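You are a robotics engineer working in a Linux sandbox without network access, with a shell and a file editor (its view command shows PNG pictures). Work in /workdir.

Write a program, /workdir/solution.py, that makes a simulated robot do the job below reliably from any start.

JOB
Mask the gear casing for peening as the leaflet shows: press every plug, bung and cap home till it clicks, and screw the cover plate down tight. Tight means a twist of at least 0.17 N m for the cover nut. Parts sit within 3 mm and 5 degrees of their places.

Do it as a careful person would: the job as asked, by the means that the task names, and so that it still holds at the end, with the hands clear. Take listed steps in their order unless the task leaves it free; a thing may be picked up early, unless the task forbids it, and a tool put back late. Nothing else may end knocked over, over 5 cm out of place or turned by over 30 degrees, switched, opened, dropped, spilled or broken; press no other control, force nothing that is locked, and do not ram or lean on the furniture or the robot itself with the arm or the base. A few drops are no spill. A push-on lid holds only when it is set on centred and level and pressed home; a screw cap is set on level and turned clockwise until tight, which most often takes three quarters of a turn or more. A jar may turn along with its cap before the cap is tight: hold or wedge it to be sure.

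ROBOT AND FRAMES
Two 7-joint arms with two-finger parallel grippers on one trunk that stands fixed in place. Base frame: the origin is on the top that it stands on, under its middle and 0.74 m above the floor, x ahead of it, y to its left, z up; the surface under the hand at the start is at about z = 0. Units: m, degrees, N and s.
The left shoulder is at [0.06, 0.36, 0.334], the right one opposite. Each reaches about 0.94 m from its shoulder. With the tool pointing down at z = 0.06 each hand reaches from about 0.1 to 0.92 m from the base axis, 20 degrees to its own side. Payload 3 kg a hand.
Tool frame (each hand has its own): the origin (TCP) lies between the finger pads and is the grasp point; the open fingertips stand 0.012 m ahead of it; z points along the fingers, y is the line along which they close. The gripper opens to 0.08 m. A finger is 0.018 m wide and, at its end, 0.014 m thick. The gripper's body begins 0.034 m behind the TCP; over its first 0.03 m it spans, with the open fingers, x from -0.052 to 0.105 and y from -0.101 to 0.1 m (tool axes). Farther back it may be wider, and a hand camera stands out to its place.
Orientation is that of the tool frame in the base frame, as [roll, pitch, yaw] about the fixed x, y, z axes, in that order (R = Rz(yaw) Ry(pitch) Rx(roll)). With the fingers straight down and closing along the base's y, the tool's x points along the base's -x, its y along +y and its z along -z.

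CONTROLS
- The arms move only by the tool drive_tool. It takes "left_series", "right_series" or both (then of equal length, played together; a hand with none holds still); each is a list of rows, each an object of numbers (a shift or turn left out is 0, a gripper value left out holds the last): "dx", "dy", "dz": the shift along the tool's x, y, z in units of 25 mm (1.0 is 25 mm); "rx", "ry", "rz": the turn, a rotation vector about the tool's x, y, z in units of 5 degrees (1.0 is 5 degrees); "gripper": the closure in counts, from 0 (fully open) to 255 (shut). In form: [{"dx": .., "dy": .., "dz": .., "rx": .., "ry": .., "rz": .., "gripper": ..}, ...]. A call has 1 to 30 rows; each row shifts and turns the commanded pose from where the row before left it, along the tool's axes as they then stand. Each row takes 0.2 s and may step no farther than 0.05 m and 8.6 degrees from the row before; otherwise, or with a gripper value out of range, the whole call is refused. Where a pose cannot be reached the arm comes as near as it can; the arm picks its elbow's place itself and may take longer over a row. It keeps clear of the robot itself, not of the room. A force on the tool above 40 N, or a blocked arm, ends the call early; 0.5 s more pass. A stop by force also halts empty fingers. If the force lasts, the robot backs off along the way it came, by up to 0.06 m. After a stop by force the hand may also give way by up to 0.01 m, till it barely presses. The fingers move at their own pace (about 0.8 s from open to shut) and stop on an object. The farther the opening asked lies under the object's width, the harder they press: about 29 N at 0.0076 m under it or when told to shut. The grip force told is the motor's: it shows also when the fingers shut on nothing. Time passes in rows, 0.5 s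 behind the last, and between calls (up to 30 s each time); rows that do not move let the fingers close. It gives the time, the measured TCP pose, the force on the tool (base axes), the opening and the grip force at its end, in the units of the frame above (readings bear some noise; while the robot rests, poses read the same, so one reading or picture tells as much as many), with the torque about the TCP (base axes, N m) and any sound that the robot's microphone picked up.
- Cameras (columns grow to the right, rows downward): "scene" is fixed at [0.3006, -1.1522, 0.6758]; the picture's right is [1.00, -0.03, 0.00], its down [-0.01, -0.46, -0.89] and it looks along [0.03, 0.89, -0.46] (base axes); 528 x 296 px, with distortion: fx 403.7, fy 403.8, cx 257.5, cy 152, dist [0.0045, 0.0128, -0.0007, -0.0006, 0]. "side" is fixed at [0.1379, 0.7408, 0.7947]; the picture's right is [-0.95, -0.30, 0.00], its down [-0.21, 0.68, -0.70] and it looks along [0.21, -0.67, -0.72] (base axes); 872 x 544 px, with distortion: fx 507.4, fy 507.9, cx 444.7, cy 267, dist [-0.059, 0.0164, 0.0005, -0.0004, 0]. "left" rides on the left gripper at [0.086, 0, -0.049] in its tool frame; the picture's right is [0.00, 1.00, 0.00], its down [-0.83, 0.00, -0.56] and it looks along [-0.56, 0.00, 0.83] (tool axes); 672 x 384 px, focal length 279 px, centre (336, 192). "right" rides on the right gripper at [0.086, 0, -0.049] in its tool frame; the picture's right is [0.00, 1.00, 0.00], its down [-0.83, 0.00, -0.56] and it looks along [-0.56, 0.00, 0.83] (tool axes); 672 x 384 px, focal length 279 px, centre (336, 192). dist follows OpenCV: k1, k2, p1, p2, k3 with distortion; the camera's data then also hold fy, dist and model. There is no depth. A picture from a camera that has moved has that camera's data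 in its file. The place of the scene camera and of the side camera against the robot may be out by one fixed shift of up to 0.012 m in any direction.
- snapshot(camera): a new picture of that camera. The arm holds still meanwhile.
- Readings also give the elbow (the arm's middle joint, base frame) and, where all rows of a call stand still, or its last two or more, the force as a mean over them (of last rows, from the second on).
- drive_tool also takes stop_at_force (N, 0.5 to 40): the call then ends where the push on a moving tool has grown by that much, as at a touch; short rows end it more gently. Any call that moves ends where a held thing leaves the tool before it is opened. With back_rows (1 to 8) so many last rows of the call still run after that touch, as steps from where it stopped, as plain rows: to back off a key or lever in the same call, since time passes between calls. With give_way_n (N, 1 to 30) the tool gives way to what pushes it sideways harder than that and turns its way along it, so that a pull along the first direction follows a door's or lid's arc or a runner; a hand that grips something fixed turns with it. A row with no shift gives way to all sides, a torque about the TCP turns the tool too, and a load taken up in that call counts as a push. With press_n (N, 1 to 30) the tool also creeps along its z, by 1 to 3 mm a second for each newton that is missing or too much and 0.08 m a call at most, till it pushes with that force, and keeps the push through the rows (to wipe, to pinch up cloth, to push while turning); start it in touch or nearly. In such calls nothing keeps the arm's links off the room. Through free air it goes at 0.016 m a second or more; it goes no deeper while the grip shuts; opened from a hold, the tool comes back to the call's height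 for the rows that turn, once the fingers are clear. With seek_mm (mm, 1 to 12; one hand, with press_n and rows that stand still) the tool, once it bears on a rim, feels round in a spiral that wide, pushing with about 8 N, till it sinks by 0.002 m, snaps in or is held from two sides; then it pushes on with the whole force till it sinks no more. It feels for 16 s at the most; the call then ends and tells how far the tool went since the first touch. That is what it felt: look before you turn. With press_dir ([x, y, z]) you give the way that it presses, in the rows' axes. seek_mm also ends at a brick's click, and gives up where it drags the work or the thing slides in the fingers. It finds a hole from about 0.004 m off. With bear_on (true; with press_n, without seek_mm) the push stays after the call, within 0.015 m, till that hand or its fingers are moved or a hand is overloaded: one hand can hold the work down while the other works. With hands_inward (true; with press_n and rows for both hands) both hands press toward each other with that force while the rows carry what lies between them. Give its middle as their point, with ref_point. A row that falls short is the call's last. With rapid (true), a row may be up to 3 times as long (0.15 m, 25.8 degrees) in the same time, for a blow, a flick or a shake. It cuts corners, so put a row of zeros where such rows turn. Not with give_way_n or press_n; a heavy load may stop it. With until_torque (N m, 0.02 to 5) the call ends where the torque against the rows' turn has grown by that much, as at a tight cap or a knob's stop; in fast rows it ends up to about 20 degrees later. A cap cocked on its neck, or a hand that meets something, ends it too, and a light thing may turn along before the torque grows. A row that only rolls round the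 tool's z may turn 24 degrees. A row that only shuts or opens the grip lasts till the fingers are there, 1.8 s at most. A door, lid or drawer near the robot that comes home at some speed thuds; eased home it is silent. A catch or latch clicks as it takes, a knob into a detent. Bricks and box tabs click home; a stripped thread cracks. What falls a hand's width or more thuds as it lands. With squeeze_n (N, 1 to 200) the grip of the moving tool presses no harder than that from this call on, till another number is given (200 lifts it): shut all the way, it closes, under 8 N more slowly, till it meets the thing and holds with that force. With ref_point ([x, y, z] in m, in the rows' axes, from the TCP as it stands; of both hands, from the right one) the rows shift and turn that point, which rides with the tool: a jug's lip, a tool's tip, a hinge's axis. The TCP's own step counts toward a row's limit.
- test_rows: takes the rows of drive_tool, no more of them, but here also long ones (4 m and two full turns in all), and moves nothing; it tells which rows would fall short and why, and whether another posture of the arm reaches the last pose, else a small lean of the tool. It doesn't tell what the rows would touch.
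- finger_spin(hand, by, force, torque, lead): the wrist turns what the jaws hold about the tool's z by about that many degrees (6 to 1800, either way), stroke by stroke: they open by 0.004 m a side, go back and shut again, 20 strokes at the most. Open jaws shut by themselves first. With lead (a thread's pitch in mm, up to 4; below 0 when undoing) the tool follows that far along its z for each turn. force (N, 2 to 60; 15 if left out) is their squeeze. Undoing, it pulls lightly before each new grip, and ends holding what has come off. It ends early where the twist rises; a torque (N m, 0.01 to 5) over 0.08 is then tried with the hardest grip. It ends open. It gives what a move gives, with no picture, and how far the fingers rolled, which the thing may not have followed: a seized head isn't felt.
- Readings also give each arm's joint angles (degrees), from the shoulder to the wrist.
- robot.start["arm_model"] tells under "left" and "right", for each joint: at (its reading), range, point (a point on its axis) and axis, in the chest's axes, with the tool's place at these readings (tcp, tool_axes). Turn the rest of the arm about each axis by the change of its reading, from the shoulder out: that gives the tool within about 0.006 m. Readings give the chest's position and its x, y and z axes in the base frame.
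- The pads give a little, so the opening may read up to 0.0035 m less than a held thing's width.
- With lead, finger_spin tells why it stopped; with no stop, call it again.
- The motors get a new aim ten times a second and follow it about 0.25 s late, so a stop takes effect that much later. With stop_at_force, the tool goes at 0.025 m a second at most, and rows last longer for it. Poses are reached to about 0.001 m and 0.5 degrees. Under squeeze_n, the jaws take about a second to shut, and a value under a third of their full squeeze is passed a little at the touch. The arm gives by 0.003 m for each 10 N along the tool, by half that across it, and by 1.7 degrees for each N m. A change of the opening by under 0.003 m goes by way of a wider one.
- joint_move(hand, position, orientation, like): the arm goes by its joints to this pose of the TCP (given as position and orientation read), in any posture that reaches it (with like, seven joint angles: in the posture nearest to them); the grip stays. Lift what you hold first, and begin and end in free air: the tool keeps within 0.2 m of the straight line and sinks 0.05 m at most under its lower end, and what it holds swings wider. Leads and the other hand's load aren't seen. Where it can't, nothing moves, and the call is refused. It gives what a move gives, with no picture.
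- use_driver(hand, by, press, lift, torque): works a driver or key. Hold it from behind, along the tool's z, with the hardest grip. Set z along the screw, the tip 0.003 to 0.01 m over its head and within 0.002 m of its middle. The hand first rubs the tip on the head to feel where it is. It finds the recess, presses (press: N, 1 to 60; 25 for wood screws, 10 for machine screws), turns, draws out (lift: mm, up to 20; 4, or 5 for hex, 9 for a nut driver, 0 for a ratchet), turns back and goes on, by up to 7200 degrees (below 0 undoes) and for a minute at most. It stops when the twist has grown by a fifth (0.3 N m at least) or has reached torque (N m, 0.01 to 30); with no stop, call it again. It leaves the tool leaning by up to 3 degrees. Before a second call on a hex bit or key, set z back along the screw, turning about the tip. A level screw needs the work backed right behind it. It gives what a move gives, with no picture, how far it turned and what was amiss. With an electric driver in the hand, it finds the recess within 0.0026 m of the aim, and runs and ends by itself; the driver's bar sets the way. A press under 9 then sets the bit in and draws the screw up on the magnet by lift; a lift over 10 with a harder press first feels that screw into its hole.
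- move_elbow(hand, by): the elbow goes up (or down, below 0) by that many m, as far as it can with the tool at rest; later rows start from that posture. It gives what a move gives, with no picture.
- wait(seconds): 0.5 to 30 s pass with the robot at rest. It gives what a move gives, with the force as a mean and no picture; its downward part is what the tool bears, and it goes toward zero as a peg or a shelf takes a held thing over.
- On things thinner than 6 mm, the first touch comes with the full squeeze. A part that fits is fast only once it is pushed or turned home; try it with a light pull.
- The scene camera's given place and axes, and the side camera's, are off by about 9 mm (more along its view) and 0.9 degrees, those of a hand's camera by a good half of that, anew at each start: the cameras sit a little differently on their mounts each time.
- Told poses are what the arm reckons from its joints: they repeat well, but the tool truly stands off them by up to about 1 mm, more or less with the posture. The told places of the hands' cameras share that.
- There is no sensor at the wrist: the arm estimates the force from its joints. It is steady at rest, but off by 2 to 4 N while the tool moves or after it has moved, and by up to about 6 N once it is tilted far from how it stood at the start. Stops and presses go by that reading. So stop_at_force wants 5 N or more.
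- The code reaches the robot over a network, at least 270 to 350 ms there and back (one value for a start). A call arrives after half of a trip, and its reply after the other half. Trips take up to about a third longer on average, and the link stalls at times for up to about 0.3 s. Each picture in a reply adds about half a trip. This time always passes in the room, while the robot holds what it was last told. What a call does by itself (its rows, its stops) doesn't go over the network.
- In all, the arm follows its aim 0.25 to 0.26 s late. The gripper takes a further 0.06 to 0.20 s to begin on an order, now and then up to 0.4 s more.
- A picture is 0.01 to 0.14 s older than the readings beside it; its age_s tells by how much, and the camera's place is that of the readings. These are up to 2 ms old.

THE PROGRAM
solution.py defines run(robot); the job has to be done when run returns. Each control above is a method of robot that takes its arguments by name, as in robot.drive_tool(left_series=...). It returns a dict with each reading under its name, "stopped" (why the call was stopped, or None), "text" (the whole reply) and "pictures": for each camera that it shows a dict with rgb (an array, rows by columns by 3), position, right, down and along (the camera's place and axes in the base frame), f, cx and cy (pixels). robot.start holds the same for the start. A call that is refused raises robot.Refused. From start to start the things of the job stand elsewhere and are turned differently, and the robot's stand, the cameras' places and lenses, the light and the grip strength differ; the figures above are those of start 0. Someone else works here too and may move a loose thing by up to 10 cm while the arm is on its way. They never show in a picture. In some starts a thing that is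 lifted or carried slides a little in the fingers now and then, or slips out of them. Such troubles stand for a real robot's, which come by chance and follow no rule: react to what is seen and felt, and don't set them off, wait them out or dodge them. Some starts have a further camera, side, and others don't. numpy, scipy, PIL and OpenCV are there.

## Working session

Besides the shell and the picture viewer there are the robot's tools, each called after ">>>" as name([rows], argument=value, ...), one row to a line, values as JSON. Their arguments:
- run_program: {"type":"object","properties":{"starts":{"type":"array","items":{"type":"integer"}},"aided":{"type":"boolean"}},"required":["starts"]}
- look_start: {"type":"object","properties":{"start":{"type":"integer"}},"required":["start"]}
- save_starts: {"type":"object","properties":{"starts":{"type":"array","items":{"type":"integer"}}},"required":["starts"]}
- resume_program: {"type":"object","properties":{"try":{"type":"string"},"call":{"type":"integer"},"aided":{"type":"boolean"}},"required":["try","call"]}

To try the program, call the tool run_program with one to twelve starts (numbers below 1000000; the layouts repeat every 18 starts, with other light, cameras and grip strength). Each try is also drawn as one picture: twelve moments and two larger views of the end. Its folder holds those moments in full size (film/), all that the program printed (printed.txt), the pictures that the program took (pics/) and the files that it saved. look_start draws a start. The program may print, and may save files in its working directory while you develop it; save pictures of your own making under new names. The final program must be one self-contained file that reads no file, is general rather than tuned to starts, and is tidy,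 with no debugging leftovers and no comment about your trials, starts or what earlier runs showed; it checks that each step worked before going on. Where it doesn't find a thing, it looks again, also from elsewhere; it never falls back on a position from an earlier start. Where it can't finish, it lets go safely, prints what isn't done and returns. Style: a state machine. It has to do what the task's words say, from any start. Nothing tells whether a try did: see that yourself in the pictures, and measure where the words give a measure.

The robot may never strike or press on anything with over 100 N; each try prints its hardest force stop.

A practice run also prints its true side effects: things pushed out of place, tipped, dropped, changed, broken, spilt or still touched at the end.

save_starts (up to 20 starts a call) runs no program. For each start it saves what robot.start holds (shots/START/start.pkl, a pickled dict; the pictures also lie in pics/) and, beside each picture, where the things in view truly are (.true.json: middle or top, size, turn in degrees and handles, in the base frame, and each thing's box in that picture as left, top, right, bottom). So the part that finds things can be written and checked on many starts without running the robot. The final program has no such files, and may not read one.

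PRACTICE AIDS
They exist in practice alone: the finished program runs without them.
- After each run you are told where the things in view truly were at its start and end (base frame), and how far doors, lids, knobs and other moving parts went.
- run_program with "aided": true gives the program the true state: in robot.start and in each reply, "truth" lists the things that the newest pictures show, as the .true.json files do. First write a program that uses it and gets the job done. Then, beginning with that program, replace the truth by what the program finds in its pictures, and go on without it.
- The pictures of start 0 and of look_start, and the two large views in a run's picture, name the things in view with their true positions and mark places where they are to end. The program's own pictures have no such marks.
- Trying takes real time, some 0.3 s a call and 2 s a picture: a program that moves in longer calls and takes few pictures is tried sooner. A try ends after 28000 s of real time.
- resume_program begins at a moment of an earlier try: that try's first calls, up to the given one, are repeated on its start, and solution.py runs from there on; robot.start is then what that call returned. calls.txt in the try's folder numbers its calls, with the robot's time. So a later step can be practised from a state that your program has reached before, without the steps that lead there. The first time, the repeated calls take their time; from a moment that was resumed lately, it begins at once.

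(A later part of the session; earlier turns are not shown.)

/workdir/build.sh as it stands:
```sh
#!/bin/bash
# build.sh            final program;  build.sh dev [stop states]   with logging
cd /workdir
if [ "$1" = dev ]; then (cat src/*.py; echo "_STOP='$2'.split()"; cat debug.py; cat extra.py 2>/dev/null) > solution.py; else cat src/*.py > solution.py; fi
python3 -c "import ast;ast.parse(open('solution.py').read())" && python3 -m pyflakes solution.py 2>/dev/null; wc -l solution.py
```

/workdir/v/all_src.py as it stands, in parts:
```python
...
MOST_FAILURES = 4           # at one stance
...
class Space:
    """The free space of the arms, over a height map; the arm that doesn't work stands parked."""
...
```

```bash
cd /workdir; cat src/f_room.py
```

```text
# ------------------------------------------------------------------- room

FINE_SHAPE = (2 * BENCH_SHAPE[0], 2 * BENCH_SHAPE[1])   # height maps have cells of 1 mm
CLUTTER_HEIGHT, WALL_HEIGHT = 0.17, 0.9


def cells_of(points, origin=BENCH[0], shape=FINE_SHAPE):
    cells = np.rint((points[..., :2] - origin) / MM).astype(int)
    return np.clip(cells[..., 0], 0, shape[0] - 1), np.clip(cells[..., 1], 0, shape[1] - 1)


def stamp(heights, pose, shape):
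    """Raises a height map to the blocks of a shape."""
    for outline, top in shape:
        mask = np.zeros(FINE_SHAPE, np.uint8)
        corners = (pose.place(outline)[:, :2] - BENCH[0]) / MM
        cv2.fillConvexPoly(mask, np.rint(corners[:, ::-1] * 16).astype(np.int32), 1, shift=4)
        np.maximum(heights, top, out=heights, where=mask > 0)


def rim_of(outline, count=40):
    """Points along a convex outline, and the ways outward."""
    sides = np.roll(outline, -1, 0) - outline
    points = outline[:, None] + sides[:, None] * np.linspace(0.04, 0.96, count)[:, None]
    return points.reshape(-1, 3), np.repeat(unit(np.cross(sides, UP)), count, axis=0)


def find_outline(mat, points, ways, yaws):
    """The pose of an outline with mat outside it and none inside, or None."""
    pose, score = search([mat], contrast_pattern(points, ways, 4 * MM, 4 * MM), yaws)
    spots, weights = contrast_pattern(points, ways, 2 * MM, 2 * MM)
    smooth = cv2.GaussianBlur(mat, (0, 0), 1.0)

    def moved(change):
        return pose.then(flat_pose(change[0] * MM, change[1] * MM, change[2] / 2))

    def misfit(change):
        cells = (moved(change).place(spots)[:, :2] - BENCH[0]) / CELL
        return -weights @ map_coordinates(smooth, cells.T, order=1)

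    best = minimize(misfit, np.zeros(3), method="Nelder-Mead", options={"initial_simplex": 2 * np.eye(4, 3)})
    return moved(best.x) if score > 0.5 else None


def nearest_views(views, point):
    return sorted(views, key=lambda view: np.linalg.norm(view.pose.p - point))[:6]


class Room:
    """What is known of the bench: the furniture as height maps, and the parts."""

    def __init__(self):
        self.seats = make_seats()
        self.casing, self.surveyed = None, False
        self.loose, self.fitted = [], []
        # The top of all that isn't a part; till the bench is mapped, its back counts as tall.
        ahead = BENCH[0, 0] + np.indices(FINE_SHAPE, np.float32)[0] * MM
        self.ground = np.where(ahead > 0.67, np.float32(WALL_HEIGHT), np.clip(1.75 * (ahead - 0.46), 0.09, 0.28))
        self.floor = self.ground                         # the same without rims, rings and studs
        self.barred = np.zeros(FINE_SHAPE, bool)         # where no part can rest

    def furnish(self, views):
        """Maps the casing, tray, rack, leaflet, clutter and wall; tells if the leaflet was found."""
        shown = np.max([view.from_above(view.clear, 9 * MM) for view in views], axis=0) > 0.99
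        mat = np.max([view.from_above(view.mat * view.clear, 9 * MM) for view in views], axis=0)
        self.ground = np.zeros(FINE_SHAPE, np.float32)
        stamp(self.ground, self.casing, CASING_SHAPE)

        def unclaimed():
            return np.where(shown & (self.ground[::2, ::2] == 0), mat, np.float32(0.5))

        tray = find_outline(unclaimed(), *rim_of(TRAY_SHAPE[0][0]), range(-90, 90, 3))
        if tray:
            stamp(self.ground, tray, TRAY_SHAPE)
        rack = find_outline(unclaimed(), *rim_of(RACK_SHAPE[0][0]), range(-45, 45, 3))
        if rack:
            stamp(self.ground, self._turned_rack(views, rack), RACK_SHAPE)
        points, ways = rim_of(block(15, 210, 0, 15)[0], 60)
        front = (ways[:, 0] < 0.5) & ((ways[:, 0] < -0.5) | (np.arange(len(ways)) % 3 == 0))
        stand = find_outline(unclaimed(), points[front], ways[front], range(-30, 30, 2))
        tall = np.zeros(FINE_SHAPE, np.float32)
        if stand:
            stamp(tall, stand, STAND_SHAPE)
        self._add_clutter(tall, mat > 0.5)
        self.barred = tall > 0
        self.barred[:, np.repeat((mat > 0.5).sum(0) < 25, 2)] = True
        self.ground = np.maximum(self.ground, tall)
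        self.floor = cv2.morphologyEx(self.ground, cv2.MORPH_OPEN, np.ones((27, 27), np.uint8))
        return stand is not None

    @staticmethod
    def _turned_rack(views, rack):
        """The rack's pose, turned by quarters so that its sockets lie where they show."""
        rims = [rim_of(outline, 1) for outline, _ in RACK_SHAPE[1:]]
        pattern = contrast_pattern(*map(np.vstack, zip(*rims)), 6 * MM, -2 * MM)
        turned, _ = search([shade_map(view, 22 * MM) for view in views if view.shows(rack.p[None])[0]], pattern,
                           heading(rack.R[:, 0]) + np.arange(0, 360, 90), within(rack.p, 5 * MM))
        return Pose(rack.p, turned.R) if turned else rack

    def _add_clutter(self, tall, mat):
        """Whatever hides the mat and reaches back to the wall is taken to be tall."""
        rows, columns = (np.nonzero(mat.sum(axis) > 25)[0] for axis in (1, 0))
        unknown = ~mat & ~grown((self.ground + tall)[::2, ::2] > 0, 3)
        unknown[:round((self.casing.p[0] - BENCH[0, 0]) / CELL)] = False
        unknown[:, :columns[0] + 4] = unknown[:, columns[-1] - 4:] = False
        _, labels = cv2.connectedComponents(grown(grown(unknown, -10), 10).view(np.uint8))
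        clutter = (labels > 0) & np.isin(labels, labels[rows[-1] - 12:])
        tall[np.repeat(np.repeat(clutter, 2, 0), 2, 1) & (tall == 0)] = CLUTTER_HEIGHT
        tall[2 * rows[-1]:] = WALL_HEIGHT

    def heights(self, without=None):
        """The height map with the parts on it."""
        heights = self.ground.copy()
        for part in self.loose + self.fitted:
            if part is not without:
                skin = part.skin()
                np.maximum.at(heights, cells_of(skin), skin[:, 2])
        return heights

    def seat_pose(self, seat):
        """The pose of a part's middle when it is home there."""
        return self.casing.then(flat_pose(*seat.at[:2], 90 * (seat.kind is PLATE),
                                          seat.at[2] + seat.kind.length / 2))

    def part_on(self, seat):
        middle = self.seat_pose(seat).p
        return min(self.fitted, key=lambda part: np.linalg.norm(part.pose.p - middle))

    def fill(self, seat, pose):
        """Takes note of a part on a seat; only the plate needs nothing more."""
        self.fitted.append(Part(seat.kind, pose))
        seat.filled, seat.done = True, seat.kind is PLATE

    def fill_from_loose(self):
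        """Takes the loose parts that turn out to stand on a free seat of theirs as fitted."""
        for seat, part in product(self.seats, list(self.loose)):
            kind, home = seat.kind, self.seat_pose(seat)
            aside, over = np.linalg.norm((part.pose.p - home.p)[:2]), part.pose.p[2] - home.p[2]
            least = NUT_START / 2 if kind is NUT and not seat.tries else -np.inf     # only turning takes it lower
            on = (abs(part.pose.R[:, 0] @ home.R[:, 0]) > 0.99 and over < 3 * MM if kind is PLATE
                  else least < over < kind.entry - kind.seated - 2 * MM)
            if part.kind is kind and not seat.filled and on and aside < 3 * MM and part.tilt < 10:
                self.loose.remove(part)
                self.fill(seat, home.shifted(UP * np.clip(over, 0, NUT_START) * (kind is NUT)))

    def clear(self, seat):
        """Takes note that a seat is empty after all."""
        self.fitted.remove(self.part_on(seat))
        seat.filled = seat.done = False

    # -- round parts in pictures

    def _usable(self, view, pixels, colour, middle, without=None):
        """Which pixels could show a part at that place: nothing hides it, no other part is there."""
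        eye = view.pose.p
        back = np.linalg.norm(middle - eye) - np.arange(0, 0.12, 3 * MM)
        points = eye + view.rays(pixels)[:, None] * back[back > 0, None]
        ground = self.ground[cells_of(points)]
        level = min(self.floor[cells_of(middle)], middle[2])
        hidden = (ground + 3 * MM > points[..., 2]) & (ground > level + 6 * MM)
        usable = ~view.blind(colour, pixels) & ~hidden.any(1)
        for part in self.loose + self.fitted:
            if part is not without and part.kind.colour == colour:
                usable &= part.misses(view, pixels) > 3.5 * MM * np.linalg.norm(part.pose.p - eye)
        return usable

    def sight(self, view, kind, middle, spare, without=None):
        """The rays of a view along the outline of that colour, near a place."""
        pixels = view.cover(kind.colour)[1]
        off = np.cross(view.rays(pixels), middle - view.pose.p)
        pixels = pixels[np.linalg.norm(off, axis=1) < np.hypot(kind.radius, kind.length / 2) + spare]
        pixels = pixels[self._usable(view, pixels, kind.colour, middle, without)]
        dark, bore = view.hollow(middle, 10 * MM) if kind is NUT and len(pixels) > 12 else (0, None)
        return Sight.of(view, pixels, middle, bore if dark > 0.62 else None)

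    def overlap(self, view, kind, middles, axes, without=None):
        """For poses near each other: the shares of the part's outline that show its colour, that
        don't, and that the colour spills over it."""
        middle = np.median(middles, axis=0)
        centre, depth = view.project(middle)
        radius = (np.hypot(kind.radius, kind.length / 2) + 9 * MM) * view.camera.f / max(depth, 0.02)
        if depth < 0.03 or (abs(centre - view.camera.centre) > view.camera.centre + radius).any():
            return np.zeros((3, len(middles)))
        steps = np.arange(-round(radius), radius, max(1, round(radius / 20)))
        pixels = np.rint(centre) + np.stack(np.meshgrid(steps, steps), -1).reshape(-1, 2)
        rays = view.rays(pixels)
        miss = misses(kind, middles, axes, np.broadcast_to(view.pose.p, rays.shape), rays)
        usable = self._usable(view, pixels, kind.colour, middle, without)
        share = map_coordinates(view.cover(kind.colour)[0], pixels.T[::-1], order=0) > 0
        inside, around = miss < 0, (miss >= 0) & (miss < 4 * MM)
        counts = [(inside & share & usable), (inside & ~share & usable), (around & share & usable)]
        return np.sum(counts, axis=2) / np.maximum(inside.sum(1), 1)

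    def match(self, views, kind, middles, axes, without=None):
        """How well each pose agrees with the views, from 0 to 1, and how many views' worth shows."""
        hit, lack, spill = sum(self.overlap(view, kind, middles, axes, without) for view in views)
        return hit / (hit + lack + spill + 0.02), hit + lack

    def _resting(self, kind, middles, axes):
        """A prior for fits: the parts rest on the floor under them and keep their tilts."""
        floors, tilts = self.floor[cells_of(middles)], axes[:, 2]
        upright = abs(tilts) > 0.95

        def prior(moved, leaned):
            sunk = (floors + lowest_of(kind, leaned) - moved[..., 2]) / (2 * MM)
            lean = np.where(upright[:, None], leaned * [1, 1, 0] / 0.06, (leaned - axes) * UP / 0.12)
            return np.concatenate([sunk[..., None], lean], -1)
        return prior

    def _spots(self, view, colour):
        """Pixels amid the patches of a colour that no known part accounts for."""
        mask = view.masks[colour].copy()
        pixels = np.argwhere(mask)[:, ::-1]
        for part in self.loose + self.fitted:
            if part.kind.colour == colour and len(pixels):
                known = pixels[part.misses(view, pixels) < 2 * MM]
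                mask[known[:, 1], known[:, 0]] = False
        count, labels, stats, _ = cv2.connectedComponentsWithStats(mask.view(np.uint8))
        for label in np.nonzero(stats[1:count, cv2.CC_STAT_AREA] > 25)[0] + 1:
            patch = np.argwhere(labels == label)[:, ::-1]
            middle = self._landing(view, patch.mean(0), np.array([12 * MM]))
            if middle is None:
                continue
            area = len(patch) * (view.project(middle[0])[1] / view.camera.f) ** 2
            whole = max(2 * kind.radius * kind.length for kind in KINDS if kind.colour == colour)
            if 40 * MM ** 2 < area < 4 * whole:
                yield patch.mean(0)
                if area > 0.7 * whole:                   # perhaps two parts that touch
                    offsets = patch - patch.mean(0)
                    first = offsets @ np.linalg.svd(offsets, full_matrices=False)[2][0] > 0
                    yield from (patch[first].mean(0), patch[~first].mean(0))

    def _landing(self, view, pixel, heights):
        """Where a pixel's ray comes down to those heights over the floor; None if no part can be there."""
        line = view.pose.p + np.outer(np.arange(0.04, 0.8, MM), view.rays(pixel))
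        cells = cells_of(line)
        low = line[:, 2] - self.floor[cells] < heights[:, None]
        steps = low.argmax(1)
        inside = (line[steps, :2] > BENCH[0]) & (line[steps, :2] < BENCH[1])
        return line[steps] if low.any(1).all() and inside.all() and not self.barred[cells][steps].all() else None

    def _candidate(self, views, view, colour, pixel):
        """The part of that colour that best explains the patch at this pixel, or None."""
        best, found = 0.0, None
        for kind in KINDS:
            axes = resting_axes(kind)
            middles = self._landing(view, pixel, lowest_of(kind, axes)) if kind.colour == colour else None
            if middles is None:
                continue
            sight = Sight.joined([self.sight(each, kind, middles[0], 12 * MM) for each in views])
            sight = sight.only(sight.bores | (np.arange(len(sight.rays)) % (len(sight.rays) // 350 + 1) == 0))
            sight.weights[~sight.bores] *= 2
            middles, axes = fit_round(kind, middles, axes, sight, self._resting(kind, middles, axes))
            scores, _ = self.match(views, kind, middles, axes)
            scores += 0.02 * (axes[:, 2] > 0.95) - sight.doubt(kind, middles, axes)
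            if scores.max() > best:
                best, found = scores.max(), Part(kind, pose_along(middles[scores.argmax()], axes[scores.argmax()]))
        return found

    def _add_sights(self, part, views):
        """Adds what these views show of a part, fits it to the sharpest of all its sights, and turns
        it over if the views speak for that."""
        fresh = []
        for view in views:
            sight = self.sight(view, part.kind, part.pose.p, 5 * MM, part)
            near = sight.bores | (abs(sight.misses(part.kind, part.pose.p, part.axis)) < 2 * MM + sight.errors)
            if near.sum() > 12:
                fresh.append(sight.only(near))
        part.sights = sorted(part.sights + fresh, key=lambda sight: sight.errors[0])[:7]
        if part.sights:
            part.pose = self._refitted(part, Sight.joined(part.sights), (3, 2, 1.5, 1.5, 1.5))
        part.proof += sum(opening_proof(part, view) for view in views if part.kind is STUD_CAP)
        part.proof += sum(collar_proof(part, sight) for sight in fresh if sight.bores.any())
        if part.proof < 0:
            part.pose, part.proof = part.upturned, -part.proof
            self._add_sights(part, [])

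    def _refitted(self, part, sight, slack):
        middles, axes = part.pose.p[None], part.axis[None]
        middles, axes = fit_round(part.kind, middles, axes, sight, self._resting(part.kind, middles, axes), slack)
        return leaned(part.pose, middles[0], axes[0])

    def detect(self, views):
        """Adds the round parts that these views show and that aren't known yet."""
        candidates = {}
        for least in (0.84, 0.76, 0.62):
            for view, colour in product(views, COLOURS):
                for pixel in list(self._spots(view, colour)):
                    if any(part.kind.colour == colour and part.misses(view, pixel[None])[0] < 0
                           for part in self.loose):
                        continue
                    key = (view, colour, *np.rint(pixel))
                    if key not in candidates:
                        candidates[key] = self._candidate(views, view, colour, pixel)
                    part = candidates[key]
                    if part:
                        score, shown = self.match(views, part.kind, part.pose.p[None], part.axis[None])
                        if score[0] > least and shown[0] > 0.55:
                            self._add_sights(part, views)
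                            self.loose.append(part)

    def review(self, *views):
        """Checks the loose parts near new views: refines them, drops those that are gone, adds new ones."""
        for view in views:
            for part in [part for part in self.loose if np.linalg.norm(part.pose.p - view.pose.p) < 0.3]:
                if not (self._review_plate if part.kind is PLATE else self._review_round)(part, view):
                    self.loose.remove(part)
        self.detect(views)

    def examine(self, part, views):
        """Reviews close views of a part, and lets a fresh fit to them compete with its known pose."""
        def rating(guess):
            poses = guess.kind, guess.pose.p[None], guess.axis[None]
            sight = Sight.joined([self.sight(view, guess.kind, guess.pose.p, 5 * MM) for view in views])
            return (self.match(views, *poses)[0] - sight.doubt(*poses))[0] + 0.03 * (guess is part)

        self.review(*views)
        if views and part in self.loose and part.kind is not PLATE:
            self.loose.remove(part)
            rivals = [self._candidate(views, view, part.kind.colour, view.project(part.pose.p)[0]) for view in views]
            best = max([part] + [rival for rival in rivals
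                                 if rival and np.linalg.norm(rival.pose.p - part.pose.p) < 0.01], key=rating)
            if best is not part:
                self._add_sights(best, views)
            self.loose.append(best)

    def _review_round(self, part, view):
        score, shown = self.match([view], part.kind, part.pose.p[None], part.axis[None], part)
        if shown[0] < 0.5:
            return True
        if score[0] < 0.75:
            sight = self.sight(view, part.kind, part.pose.p, 8 * MM, part)
            pose = self._refitted(part, sight, (16, 12, 8, 6, 4, 3, 2, 2))
            if self.match([view], part.kind, pose.p[None], pose.R[None, :, 2], part)[0][0] < 0.6:
                return False
            if np.linalg.norm(pose.p - part.pose.p) > 4 * MM:
                part.pose, part.sights, part.examined = pose, [], False
        self._add_sights(part, [view])
        return True

    def shows_at(self, view, kind, pose):
        """Whether a view agrees with a part at that pose; one that can't show it does."""
        if kind is PLATE:
            fitted, share = fit_plate([view], pose, [3, 3, 0.3, 0.3, 0.3, 2])
            return (view.shows(pose.place(plate_edges(pose, view.pose.p)[0])).mean() < 0.5
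                    or share > 0.4 and np.linalg.norm(fitted.p - pose.p) < 3 * MM)
        own = next((part for part in self.fitted if np.linalg.norm(part.pose.p - pose.p) < 9 * MM), None)
        middles = pose.p + np.array(list(product((0, -1.2, 1.2), (0, -1.2, 1.2), [0]))) * MM
        scores, shown = self.match([view], kind, middles, np.tile(UP, (len(middles), 1)), own)
        return shown[0] < 0.3 or scores.max() > 0.68

    def height_of(self, view, part):
        """The height at which a round part shows that can only move up and down on the casing."""
        middle = part.pose.p + casing_shift(view, self.seats, self.casing)
        sight, prior = self.sight(view, part.kind, middle, 8 * MM, part), staying(middle, UP, [0.5 * MM, 0.5 * MM, 1])
        return fit_round(part.kind, middle[None], UP[None], sight, prior, (30, 20, 12, 8, 4, 3, 2, 2))[0][0, 2]

    def in_hand(self, view, kind, pose):
        """The pose of a held part that is believed to be near that pose, or None if it doesn't show."""
        if kind is PLATE:
            pose, share = fit_plate([view], pose, [0.2, 4, 1, 2, 0.2, 0.2], (6, 4, 2))
            return pose if share > 0.25 else None
        middles, axes, odds = slips_of(pose, view.tool)
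        hit, lack, spill = self.overlap(view, kind, middles, axes)
        scores = hit / (hit + lack + 0.02) - 0.3 * spill - odds       # things far behind may have its colour too
        return leaned(pose, middles[scores.argmax()], axes[scores.argmax()]) if scores.max() > 0.5 else None

    # -- the plate

    def detect_plate(self, views):
        """Adds the plate, if these views show it lying on the bench or on the casing."""
        rim, ways = rim_of(block(*PLATE_HALF[:2] / MM, 0)[0], 20)
        pattern = (np.vstack([rim * 0.3, rim - ways * 5 * MM, rim + ways * 7 * MM]),
                   np.repeat([0.5, 0.5, -0.6], len(rim)) / len(rim))
        floor, best, found = self.floor[::2, ::2], 0.5, None
        free = ~grown(self.barred[::2, ::2], 8)
        for level, allowed in ((2 * MM, free & (floor < 15 * MM)), (62 * MM, free & (floor > 40 * MM))):
            black, shown = (sum(view.from_above(view.clear * mask(view), level + 8 * MM) for view in views)
                            for mask in (View.black, lambda view: 1))
            for _ in range(3):
                pose, score = search([black / np.maximum(shown, 1)], pattern, range(0, 180, 5), allowed)
                if score < 0.5:
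                    break
                allowed = allowed & ~within(pose.p, 0.04)
                pose = pose.shifted(UP * (max(level, self.floor[cells_of(pose.p)]) + PLATE_HALF[2]))
                fitted, share = settle_plate(views, pose)
                if share > best:
                    best, found = share, Part(PLATE, fitted, nearest_views(views, fitted.p))
        if found:
            self.loose.append(found)

    @staticmethod
    def _review_plate(plate, view):
        if view.shows(plate.pose.place(plate_edges(plate.pose, view.pose.p)[0])).mean() < 0.6:
            return True
        pose, share = fit_plate([view], plate.pose, [3, 3, 0.15, 0.1, 0.1, 2])
        moved, better = settle_plate([view], plate.pose)
        if better > share + 0.15:
            pose, share, plate.sights = moved, better, []
        plate.sights = nearest_views(plate.sights + [view], pose.p)
        plate.pose, _ = fit_plate(plate.sights, pose, PLATE_SPREAD, (3, 2))
        return share > 0.45
```

```bash
cd /workdir; ./build.sh dev
awk 'length>120{print FILENAME":"FNR": "length}' src/*.py
```

```text
2483 solution.py
src/e_shapes.py:29: 122
src/g_plan.py:140: 123
src/g_plan.py:410: 124
```

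>>> run_program(starts=[221,239,257,222,224,228,218,217,231,216], aided=false)

```text
start 221: the program ran to its end; ended at 1725 s after 683 calls; force stops 1, the hardest at 40 N; side effects: none; picture: runs/031_start221/film.png
truly, at the start (base frame, m): cover plate middle [0.305, -0.117, 0.009], turned 1.0 degrees; small plug middle [0.44, 0.53, 0.017], turned -73.0 degrees; small plug middle [0.218, 0.268, 0.01], turned -72.0 degrees; small plug middle [0.27, 0.589, 0.017], turned 127.0 degrees; small plug middle [0.237, 0.506, 0.017], turned 18.0 degrees; small plug middle [0.202, 0.34, 0.017], turned 178.0 degrees; small plug middle [0.17, 0.263, 0.008], turned 97.0 degrees; wide plug middle [0.482, 0.497, 0.017], turned 167.0 degrees; wide plug middle [0.472, 0.352, 0.011], turned 152.0 degrees; large bung middle [0.165, 0.006, 0.017], turned 97.0 degrees; small bung middle [0.444, -0.196, 0.021], turned 91.0 degrees; stud cap middle [0.146, -0.089, 0.011], turned -103.0 degrees; stud cap middle [0.512, 0.025, 0.011], turned -79.0 degrees; stud cap middle [0.466, 0.256, 0.011], turned 19.0 degrees; stud cap middle [0.294, -0.249, 0.015], turned 26.0 degrees; cover nut middle [0.394, -0.302, 0.008], turned 69.0 degrees
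truly, at the end (base frame, m): cover plate middle [0.339, 0.077, 0.067], turned 90.0 degrees; small plug middle [0.413, 0.042, 0.069], turned -118.0 degrees; small plug middle [0.267, 0.042, 0.069], turned 146.0 degrees; small plug middle [0.414, 0.19, 0.069], turned 53.0 degrees; small plug middle [0.412, 0.296, 0.069], turned -27.0 degrees; small plug middle [0.266, 0.19, 0.069], turned 178.0 degrees; small plug middle [0.268, 0.296, 0.069], turned 148.0 degrees; wide plug middle [0.363, 0.296, 0.069], turned 138.0 degrees; wide plug middle [0.317, 0.296, 0.069], turned -49.0 degrees; large bung middle [0.34, 0.236, 0.069], turned 37.0 degrees; small bung middle [0.34, 0.156, 0.069], turned 91.0 degrees; stud cap middle [0.27, 0.132, 0.067], turned -21.0 degrees; stud cap middle [0.27, 0.243, 0.067], turned -34.0 degrees; stud cap middle [0.41, 0.243, 0.067], turned -40.0 degrees; stud cap middle [0.41, 0.132, 0.067], turned 26.0 degrees; cover nut middle [0.306, 0.076, 0.079], turned 104.0 degrees
[363] The cover nut has left the fingers.
[475] The cover nut has left the fingers.
[611] The cover nut has left the fingers.
[1725] The casing is masked.

start 239: the program ran to its end; ended at 1441 s after 553 calls; force stops 0; side effects: none; picture: runs/031_start239/film.png
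truly, at the start (base frame, m): cover plate middle [0.305, -0.117, 0.009], turned 1.0 degrees; small plug middle [0.44, 0.529, 0.017], turned -73.0 degrees; small plug middle [0.218, 0.268, 0.01], turned -72.0 degrees; small plug middle [0.27, 0.589, 0.017], turned 127.0 degrees; small plug middle [0.237, 0.506, 0.017], turned 18.0 degrees; small plug middle [0.202, 0.34, 0.017], turned 178.0 degrees; small plug middle [0.17, 0.263, 0.008], turned 97.0 degrees; wide plug middle [0.482, 0.497, 0.017], turned 167.0 degrees; wide plug middle [0.472, 0.351, 0.011], turned 152.0 degrees; large bung middle [0.165, 0.005, 0.017], turned 97.0 degrees; small bung middle [0.444, -0.196, 0.021], turned 91.0 degrees; stud cap middle [0.146, -0.089, 0.011], turned -103.0 degrees; stud cap middle [0.512, 0.024, 0.011], turned -79.0 degrees; stud cap middle [0.466, 0.256, 0.011], turned 19.0 degrees; stud cap middle [0.294, -0.249, 0.015], turned 26.0 degrees; cover nut middle [0.394, -0.302, 0.008], turned 69.0 degrees
truly, at the end (base frame, m): cover plate middle [0.339, 0.076, 0.067], turned 90.0 degrees; small plug middle [0.413, 0.042, 0.069], turned -73.0 degrees; small plug middle [0.268, 0.296, 0.069], turned -52.0 degrees; small plug middle [0.414, 0.19, 0.069], turned 52.0 degrees; small plug middle [0.412, 0.296, 0.069], turned -27.0 degrees; small plug middle [0.266, 0.19, 0.069], turned -168.0 degrees; small plug middle [0.267, 0.042, 0.069], turned 18.0 degrees; wide plug middle [0.363, 0.296, 0.069], turned 122.0 degrees; wide plug middle [0.317, 0.296, 0.069], turned -94.0 degrees; large bung middle [0.34, 0.236, 0.069], turned 154.0 degrees; small bung middle [0.34, 0.156, 0.069], turned 76.0 degrees; stud cap middle [0.27, 0.132, 0.067], turned -39.0 degrees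; stud cap middle [0.27, 0.243, 0.067], turned -78.0 degrees; stud cap middle [0.41, 0.243, 0.067], turned -40.0 degrees; stud cap middle [0.41, 0.132, 0.067], turned 115.0 degrees; cover nut middle [0.374, 0.076, 0.079], turned 99.0 degrees
[503] The large bung doesn't lie as planned.
[1152] The fingers didn't get down to the small plug.
[1441] The casing is masked.

start 257: the program ran to its end; ended at 1444 s after 573 calls; force stops 2, the hardest at 40 N; side effects: none; picture: runs/031_start257/film.png
truly, at the start (base frame, m): cover plate middle [0.305, -0.117, 0.009], turned 1.0 degrees; small plug middle [0.44, 0.529, 0.017], turned -73.0 degrees; small plug middle [0.218, 0.268, 0.01], turned -72.0 degrees; small plug middle [0.27, 0.589, 0.017], turned 127.0 degrees; small plug middle [0.237, 0.506, 0.017], turned 18.0 degrees; small plug middle [0.202, 0.34, 0.017], turned 178.0 degrees; small plug middle [0.17, 0.263, 0.008], turned 97.0 degrees; wide plug middle [0.482, 0.497, 0.017], turned 167.0 degrees; wide plug middle [0.472, 0.351, 0.011], turned 152.0 degrees; large bung middle [0.165, 0.005, 0.017], turned 97.0 degrees; small bung middle [0.444, -0.196, 0.021], turned 91.0 degrees; stud cap middle [0.146, -0.089, 0.011], turned -103.0 degrees; stud cap middle [0.512, 0.024, 0.011], turned -79.0 degrees; stud cap middle [0.466, 0.256, 0.011], turned 19.0 degrees; stud cap middle [0.294, -0.249, 0.015], turned 26.0 degrees; cover nut middle [0.394, -0.302, 0.008], turned 69.0 degrees
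truly, at the end (base frame, m): cover plate middle [0.339, 0.076, 0.067], turned 90.0 degrees; small plug middle [0.413, 0.042, 0.069], turned -103.0 degrees; small plug middle [0.267, 0.042, 0.069], turned 141.0 degrees; small plug middle [0.414, 0.19, 0.069], turned 53.0 degrees; small plug middle [0.412, 0.296, 0.069], turned -27.0 degrees; small plug middle [0.266, 0.19, 0.069], turned -168.0 degrees; small plug middle [0.268, 0.296, 0.069], turned -173.0 degrees; wide plug middle [0.363, 0.296, 0.069], turned 137.0 degrees; wide plug middle [0.317, 0.296, 0.069], turned -96.0 degrees; large bung middle [0.34, 0.236, 0.069], turned 52.0 degrees; small bung middle [0.34, 0.156, 0.069], turned 76.0 degrees; stud cap middle [0.27, 0.132, 0.067], turned -89.0 degrees; stud cap middle [0.27, 0.243, 0.067], turned -76.0 degrees; stud cap middle [0.41, 0.243, 0.067], turned -40.0 degrees; stud cap middle [0.41, 0.132, 0.067], turned 54.0 degrees; cover nut middle [0.306, 0.076, 0.079], turned 84.0 degrees
[835] The stud cap doesn't lie as planned.
[1284] Halted in approach: stopped (right hand): the force on the tool passed its limit at 40 N (the readings are from after the stop); the commanded pose is now the m
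[1444] The casing is masked.

start 222: the program ran to its end; ended at 1112 s after 460 calls; force stops 0; side effects: none; picture: runs/031_start222/film.png
truly, at the start (base frame, m): cover plate middle [0.443, -0.296, 0.009], turned 12.0 degrees; small plug middle [0.202, 0.241, 0.017], turned -63.0 degrees; small plug middle [0.345, 0.258, 0.029], turned -7.0 degrees; small plug middle [0.461, 0.34, 0.017], turned -141.0 degrees; small plug middle [0.465, 0.007, 0.017], turned 145.0 degrees; small plug middle [0.271, 0.292, 0.029], turned -113.0 degrees; small plug middle [0.487, 0.088, 0.017], turned 83.0 degrees; wide plug middle [0.404, 0.27, 0.029], turned 41.0 degrees; wide plug middle [0.413, 0.143, 0.017], turned 30.0 degrees; large bung middle [0.498, -0.198, 0.017], turned -178.0 degrees; small bung middle [0.194, -0.33, 0.017], turned 85.0 degrees; stud cap middle [0.129, -0.196, 0.011], turned -140.0 degrees; stud cap middle [0.458, -0.417, 0.015], turned 113.0 degrees; stud cap middle [0.264, -0.422, 0.015], turned -88.0 degrees; stud cap middle [0.374, -0.212, 0.011], turned 84.0 degrees; cover nut middle [0.577, -0.268, 0.008], turned 66.0 degrees
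truly, at the end (base frame, m): cover plate middle [0.339, -0.123, 0.067], turned 90.0 degrees; small plug middle [0.266, -0.01, 0.069], turned -63.0 degrees; small plug middle [0.267, -0.158, 0.069], turned -112.0 degrees; small plug middle [0.413, -0.158, 0.069], turned 144.0 degrees; small plug middle [0.268, 0.096, 0.069], turned 160.0 degrees; small plug middle [0.412, 0.096, 0.069], turned 172.0 degrees; small plug middle [0.414, -0.01, 0.069], turned 68.0 degrees; wide plug middle [0.363, 0.096, 0.069], turned 56.0 degrees; wide plug middle [0.317, 0.096, 0.069], turned -30.0 degrees; large bung middle [0.34, 0.036, 0.069], turned -163.0 degrees; small bung middle [0.34, -0.044, 0.069], turned 40.0 degrees; stud cap middle [0.27, 0.043, 0.067], turned 146.0 degrees; stud cap middle [0.41, 0.043, 0.067], turned 129.0 degrees; stud cap middle [0.41, -0.068, 0.067], turned -41.0 degrees; stud cap middle [0.27, -0.068, 0.067], turned 112.0 degrees; cover nut middle [0.306, -0.124, 0.079], turned 160.0 degrees
[1112] The casing is masked.

start 224: the program ran to its end; ended at 994 s after 426 calls; force stops 0; side effects: none; picture: runs/031_start224/film.png
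truly, at the start (base frame, m): cover plate middle [0.299, -0.302, 0.009], turned -160.0 degrees; small plug middle [0.385, 0.287, 0.029], turned 1.0 degrees; small plug middle [0.209, 0.275, 0.017], turned 88.0 degrees; small plug middle [0.508, 0.303, 0.017], turned -99.0 degrees; small plug middle [0.386, 0.245, 0.017], turned -163.0 degrees; small plug middle [0.511, 0.115, 0.017], turned -144.0 degrees; small plug middle [0.249, 0.477, 0.017], turned 104.0 degrees; wide plug middle [0.496, 0.208, 0.017], turned 126.0 degrees; wide plug middle [0.494, 0.395, 0.017], turned -167.0 degrees; large bung middle [0.392, -0.177, 0.021], turned -17.0 degrees; small bung middle [0.183, 0.061, 0.017], turned -9.0 degrees; stud cap middle [0.176, -0.119, 0.011], turned 178.0 degrees; stud cap middle [0.375, -0.409, 0.011], turned -71.0 degrees; stud cap middle [0.133, -0.246, 0.011], turned -175.0 degrees; stud cap middle [0.51, -0.139, 0.011], turned -32.0 degrees; cover nut middle [0.225, -0.315, 0.01], turned -66.0 degrees
truly, at the end (base frame, m): cover plate middle [0.34, -0.023, 0.067], turned -90.0 degrees; small plug middle [0.412, 0.196, 0.069], turned -14.0 degrees; small plug middle [0.268, 0.196, 0.069], turned 13.0 degrees; small plug middle [0.413, -0.058, 0.069], turned -174.0 degrees; small plug middle [0.266, 0.09, 0.069], turned 152.0 degrees; small plug middle [0.414, 0.09, 0.069], turned -159.0 degrees; small plug middle [0.267, -0.058, 0.069], turned -31.0 degrees; wide plug middle [0.317, 0.196, 0.069], turned 141.0 degrees; wide plug middle [0.363, 0.196, 0.069], turned 148.0 degrees; large bung middle [0.34, 0.136, 0.069], turned 28.0 degrees; small bung middle [0.34, 0.056, 0.069], turned -54.0 degrees; stud cap middle [0.41, 0.032, 0.067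], turned -168.0 degrees; stud cap middle [0.27, 0.143, 0.067], turned 4.0 degrees; stud cap middle [0.27, 0.032, 0.067], turned 52.0 degrees; stud cap middle [0.41, 0.143, 0.067], turned 177.0 degrees; cover nut middle [0.306, -0.024, 0.079], turned -136.0 degrees
[994] The casing is masked.

start 228: the program ran to its end; ended at 1313 s after 550 calls; force stops 1, the hardest at 40 N; side effects: none; picture: runs/031_start228/film.png
truly, at the start (base frame, m): cover plate middle [0.257, -0.244, 0.009], turned -2.0 degrees; small plug middle [0.217, 0.337, 0.017], turned -34.0 degrees; small plug middle [0.413, 0.074, 0.017], turned 34.0 degrees; small plug middle [0.331, 0.218, 0.017], turned 106.0 degrees; small plug middle [0.346, 0.311, 0.029], turned -144.0 degrees; small plug middle [0.325, 0.43, 0.008], turned 40.0 degrees; small plug middle [0.396, 0.402, 0.029], turned -106.0 degrees; wide plug middle [0.234, 0.405, 0.017], turned 109.0 degrees; wide plug middle [0.181, 0.015, 0.027], turned 83.0 degrees; large bung middle [0.441, -0.099, 0.017], turned -96.0 degrees; small bung middle [0.421, -0.26, 0.021], turned -158.0 degrees; stud cap middle [0.136, -0.264, 0.011], turned -129.0 degrees; stud cap middle [0.182, -0.183, 0.007], turned -85.0 degrees; stud cap middle [0.505, -0.229, 0.011], turned 51.0 degrees; stud cap middle [0.512, -0.333, 0.011], turned 175.0 degrees; cover nut middle [0.34, -0.378, 0.012], turned -106.0 degrees
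truly, at the end (base frame, m): cover plate middle [0.289, -0.074, 0.067], turned 90.0 degrees; small plug middle [0.362, 0.146, 0.069], turned -34.0 degrees; small plug middle [0.218, 0.146, 0.069], turned 34.0 degrees; small plug middle [0.216, 0.04, 0.069], turned 106.0 degrees; small plug middle [0.363, -0.108, 0.069], turned 126.0 degrees; small plug middle [0.364, 0.04, 0.069], turned -19.0 degrees; small plug middle [0.217, -0.108, 0.069], turned -136.0 degrees; wide plug middle [0.313, 0.146, 0.069], turned 169.0 degrees; wide plug middle [0.267, 0.146, 0.069], turned 83.0 degrees; large bung middle [0.29, 0.086, 0.069], turned -81.0 degrees; small bung middle [0.29, 0.006, 0.069], turned 157.0 degrees; stud cap middle [0.22, -0.018, 0.067], turned -83.0 degrees; stud cap middle [0.22, 0.093, 0.067], turned -157.0 degrees; stud cap middle [0.36, -0.018, 0.067], turned 142.0 degrees; stud cap middle [0.36, 0.093, 0.067], turned -140.0 degrees; cover nut middle [0.256, -0.074, 0.079], turned 169.0 degrees
[395] The cover nut doesn't lie as planned.
[1312] The casing is masked.

start 218: the program ran to its end; ended at 1204 s after 463 calls; force stops 0; side effects: none; picture: runs/031_start218/film.png
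truly, at the start (base frame, m): cover plate middle [0.32, -0.065, 0.009], turned -84.0 degrees; small plug middle [0.456, 0.556, 0.029], turned -102.0 degrees; small plug middle [0.429, 0.486, 0.029], turned -77.0 degrees; small plug middle [0.297, 0.455, 0.017], turned -158.0 degrees; small plug middle [0.336, 0.653, 0.008], turned -176.0 degrees; small plug middle [0.414, 0.624, 0.029], turned -12.0 degrees; small plug middle [0.468, 0.599, 0.017], turned 134.0 degrees; wide plug middle [0.474, 0.377, 0.011], turned -133.0 degrees; wide plug middle [0.385, 0.663, 0.017], turned 41.0 degrees; large bung middle [0.46, -0.027, 0.021], turned 178.0 degrees; small bung middle [0.46, -0.144, 0.021], turned 73.0 degrees; stud cap middle [0.482, 0.183, 0.011], turned -41.0 degrees; stud cap middle [0.192, -0.027, 0.011], turned 54.0 degrees; stud cap middle [0.211, -0.212, 0.011], turned 39.0 degrees; stud cap middle [0.38, -0.013, 0.015], turned -148.0 degrees; cover nut middle [0.083, 0.115, 0.008], turned 28.0 degrees
truly, at the end (base frame, m): cover plate middle [0.341, 0.177, 0.067], turned -90.0 degrees; small plug middle [0.267, 0.142, 0.069], turned 122.0 degrees; small plug middle [0.412, 0.396, 0.069], turned -77.0 degrees; small plug middle [0.414, 0.29, 0.069], turned 142.0 degrees; small plug middle [0.413, 0.142, 0.069], turned 175.0 degrees; small plug middle [0.266, 0.29, 0.069], turned -57.0 degrees; small plug middle [0.268, 0.396, 0.069], turned 89.0 degrees; wide plug middle [0.317, 0.396, 0.069], turned -85.0 degrees; wide plug middle [0.363, 0.396, 0.069], turned 41.0 degrees; large bung middle [0.34, 0.336, 0.069], turned 148.0 degrees; small bung middle [0.34, 0.256, 0.069], turned 73.0 degrees; stud cap middle [0.41, 0.343, 0.067], turned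 -24.0 degrees; stud cap middle [0.27, 0.343, 0.067], turned -97.0 degrees; stud cap middle [0.41, 0.232, 0.067], turned 40.0 degrees; stud cap middle [0.27, 0.232, 0.067], turned -163.0 degrees; cover nut middle [0.374, 0.176, 0.079], turned -61.0 degrees
[1203] The casing is masked.

start 217: the program ran to its end; ended at 1198 s after 476 calls; force stops 0; side effects: none; picture: runs/031_start217/film.png
truly, at the start (base frame, m): cover plate middle [0.292, -0.265, 0.009], turned 0.0 degrees; small plug middle [0.247, 0.419, 0.017], turned 103.0 degrees; small plug middle [0.207, 0.099, 0.017], turned 157.0 degrees; small plug middle [0.513, 0.182, 0.017], turned -136.0 degrees; small plug middle [0.244, 0.372, 0.017], turned 27.0 degrees; small plug middle [0.218, 0.029, 0.017], turned -54.0 degrees; small plug middle [0.466, 0.286, 0.02], turned -19.0 degrees; wide plug middle [0.489, 0.232, 0.011], turned -74.0 degrees; wide plug middle [0.266, 0.192, 0.017], turned -56.0 degrees; large bung middle [0.152, -0.069, 0.017], turned 17.0 degrees; small bung middle [0.553, -0.31, 0.017], turned -13.0 degrees; stud cap middle [0.484, 0.123, 0.011], turned -171.0 degrees; stud cap middle [0.254, -0.449, 0.011], turned -89.0 degrees; stud cap middle [0.209, -0.188, 0.011], turned -20.0 degrees; stud cap middle [0.494, -0.196, 0.011], turned -18.0 degrees; cover nut middle [0.503, -0.047, 0.008], turned 136.0 degrees
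truly, at the end (base frame, m): cover plate middle [0.339, -0.074, 0.067], turned 90.0 degrees; small plug middle [0.413, -0.108, 0.069], turned 163.0 degrees; small plug middle [0.268, 0.146, 0.069], turned 112.0 degrees; small plug middle [0.266, 0.04, 0.069], turned -135.0 degrees; small plug middle [0.412, 0.146, 0.069], turned 27.0 degrees; small plug middle [0.414, 0.04, 0.069], turned -54.0 degrees; small plug middle [0.267, -0.108, 0.069], turned -111.0 degrees; wide plug middle [0.363, 0.146, 0.069], turned 31.0 degrees; wide plug middle [0.317, 0.146, 0.069], turned -116.0 degrees; large bung middle [0.34, 0.086, 0.069], turned 2.0 degrees; small bung middle [0.34, 0.006, 0.069], turned 92.0 degrees; stud cap middle [0.41, -0.018, 0.067], turned -157.0 degrees; stud cap middle [0.27, -0.018, 0.069], turned 18.0 degrees; stud cap middle [0.27, 0.093, 0.067], turned -64.0 degrees; stud cap middle [0.41, 0.093, 0.067], turned -18.0 degrees; cover nut middle [0.306, -0.074, 0.079], turned 106.0 degrees
[1198] The casing is masked.

start 231: the program ran to its end; ended at 1206 s after 487 calls; force stops 2, the hardest at 40 N; side effects: none; picture: runs/031_start231/film.png
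truly, at the start (base frame, m): cover plate middle [0.292, -0.215, 0.009], turned 0.0 degrees; small plug middle [0.473, 0.33, 0.017], turned 79.0 degrees; small plug middle [0.218, 0.169, 0.017], turned 99.0 degrees; small plug middle [0.259, 0.293, 0.017], turned 75.0 degrees; small plug middle [0.272, 0.486, 0.017], turned -139.0 degrees; small plug middle [0.262, 0.416, 0.017], turned -68.0 degrees; small plug middle [0.206, 0.214, 0.017], turned 94.0 degrees; wide plug middle [0.363, 0.483, 0.017], turned -60.0 degrees; wide plug middle [0.485, 0.087, 0.017], turned -131.0 degrees; large bung middle [0.497, 0.005, 0.017], turned -96.0 degrees; small bung middle [0.277, -0.315, 0.021], turned -134.0 degrees; stud cap middle [0.354, -0.224, 0.015], turned -107.0 degrees; stud cap middle [0.272, -0.121, 0.007], turned 169.0 degrees; stud cap middle [0.165, -0.208, 0.011], turned -150.0 degrees; stud cap middle [0.529, -0.361, 0.011], turned 91.0 degrees; cover nut middle [0.603, -0.23, 0.008], turned -174.0 degrees
truly, at the end (base frame, m): cover plate middle [0.339, -0.023, 0.067], turned 90.0 degrees; small plug middle [0.413, -0.058, 0.069], turned 34.0 degrees; small plug middle [0.268, 0.196, 0.069], turned 84.0 degrees; small plug middle [0.414, 0.09, 0.069], turned -1.0 degrees; small plug middle [0.267, -0.058, 0.069], turned 87.0 degrees; small plug middle [0.412, 0.196, 0.069], turned -98.0 degrees; small plug middle [0.266, 0.09, 0.069], turned 94.0 degrees; wide plug middle [0.363, 0.196, 0.069], turned -90.0 degrees; wide plug middle [0.317, 0.196, 0.069], turned -130.0 degrees; large bung middle [0.34, 0.136, 0.069], turned -111.0 degrees; small bung middle [0.34, 0.056, 0.069], turned -148.0 degrees; stud cap middle [0.41, 0.143, 0.067], turned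 -109.0 degrees; stud cap middle [0.27, 0.032, 0.067], turned 119.0 degrees; stud cap middle [0.41, 0.032, 0.067], turned -120.0 degrees; stud cap middle [0.27, 0.143, 0.067], turned 106.0 degrees; cover nut middle [0.374, -0.024, 0.079], turned -149.0 degrees
[1206] The casing is masked.

start 216: the program ran to its end; ended at 1037 s after 438 calls; force stops 0; side effects: none; picture: runs/031_start216/film.png
truly, at the start (base frame, m): cover plate middle [0.292, -0.215, 0.009], turned 0.0 degrees; small plug middle [0.268, 0.404, 0.017], turned -66.0 degrees; small plug middle [0.515, 0.31, 0.017], turned -19.0 degrees; small plug middle [0.24, 0.361, 0.017], turned -151.0 degrees; small plug middle [0.441, 0.446, 0.017], turned -55.0 degrees; small plug middle [0.232, 0.203, 0.027], turned -162.0 degrees; small plug middle [0.201, 0.272, 0.017], turned -108.0 degrees; wide plug middle [0.388, 0.484, 0.017], turned 171.0 degrees; wide plug middle [0.394, 0.455, 0.013], turned 74.0 degrees; large bung middle [0.191, 0.071, 0.017], turned -43.0 degrees; small bung middle [0.502, -0.188, 0.017], turned -125.0 degrees; stud cap middle [0.179, -0.321, 0.011], turned -56.0 degrees; stud cap middle [0.337, -0.414, 0.011], turned -68.0 degrees; stud cap middle [0.477, -0.073, 0.011], turned 33.0 degrees; stud cap middle [0.247, -0.417, 0.011], turned -49.0 degrees; cover nut middle [0.161, -0.149, 0.008], turned -14.0 degrees
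truly, at the end (base frame, m): cover plate middle [0.341, -0.024, 0.067], turned -90.0 degrees; small plug middle [0.266, 0.09, 0.069], turned 24.0 degrees; small plug middle [0.413, -0.058, 0.069], turned -34.0 degrees; small plug middle [0.412, 0.196, 0.069], turned 179.0 degrees; small plug middle [0.267, -0.058, 0.069], turned -41.0 degrees; small plug middle [0.414, 0.09, 0.069], turned 179.0 degrees; small plug middle [0.268, 0.196, 0.069], turned 177.0 degrees; wide plug middle [0.317, 0.196, 0.069], turned 139.0 degrees; wide plug middle [0.363, 0.196, 0.069], turned -156.0 degrees; large bung middle [0.34, 0.136, 0.069], turned -103.0 degrees; small bung middle [0.34, 0.056, 0.069], turned -139.0 degrees; stud cap middle [0.41, 0.143, 0.067], turned -69.0 degrees; stud cap middle [0.27, 0.032, 0.067], turned 7.0 degrees; stud cap middle [0.41, 0.032, 0.067], turned 32.0 degrees; stud cap middle [0.27, 0.143, 0.067], turned 56.0 degrees; cover nut middle [0.374, -0.024, 0.079], turned -31.0 degrees
[134] The cover plate didn't go onto its seat.
[1036] The casing is masked.
```

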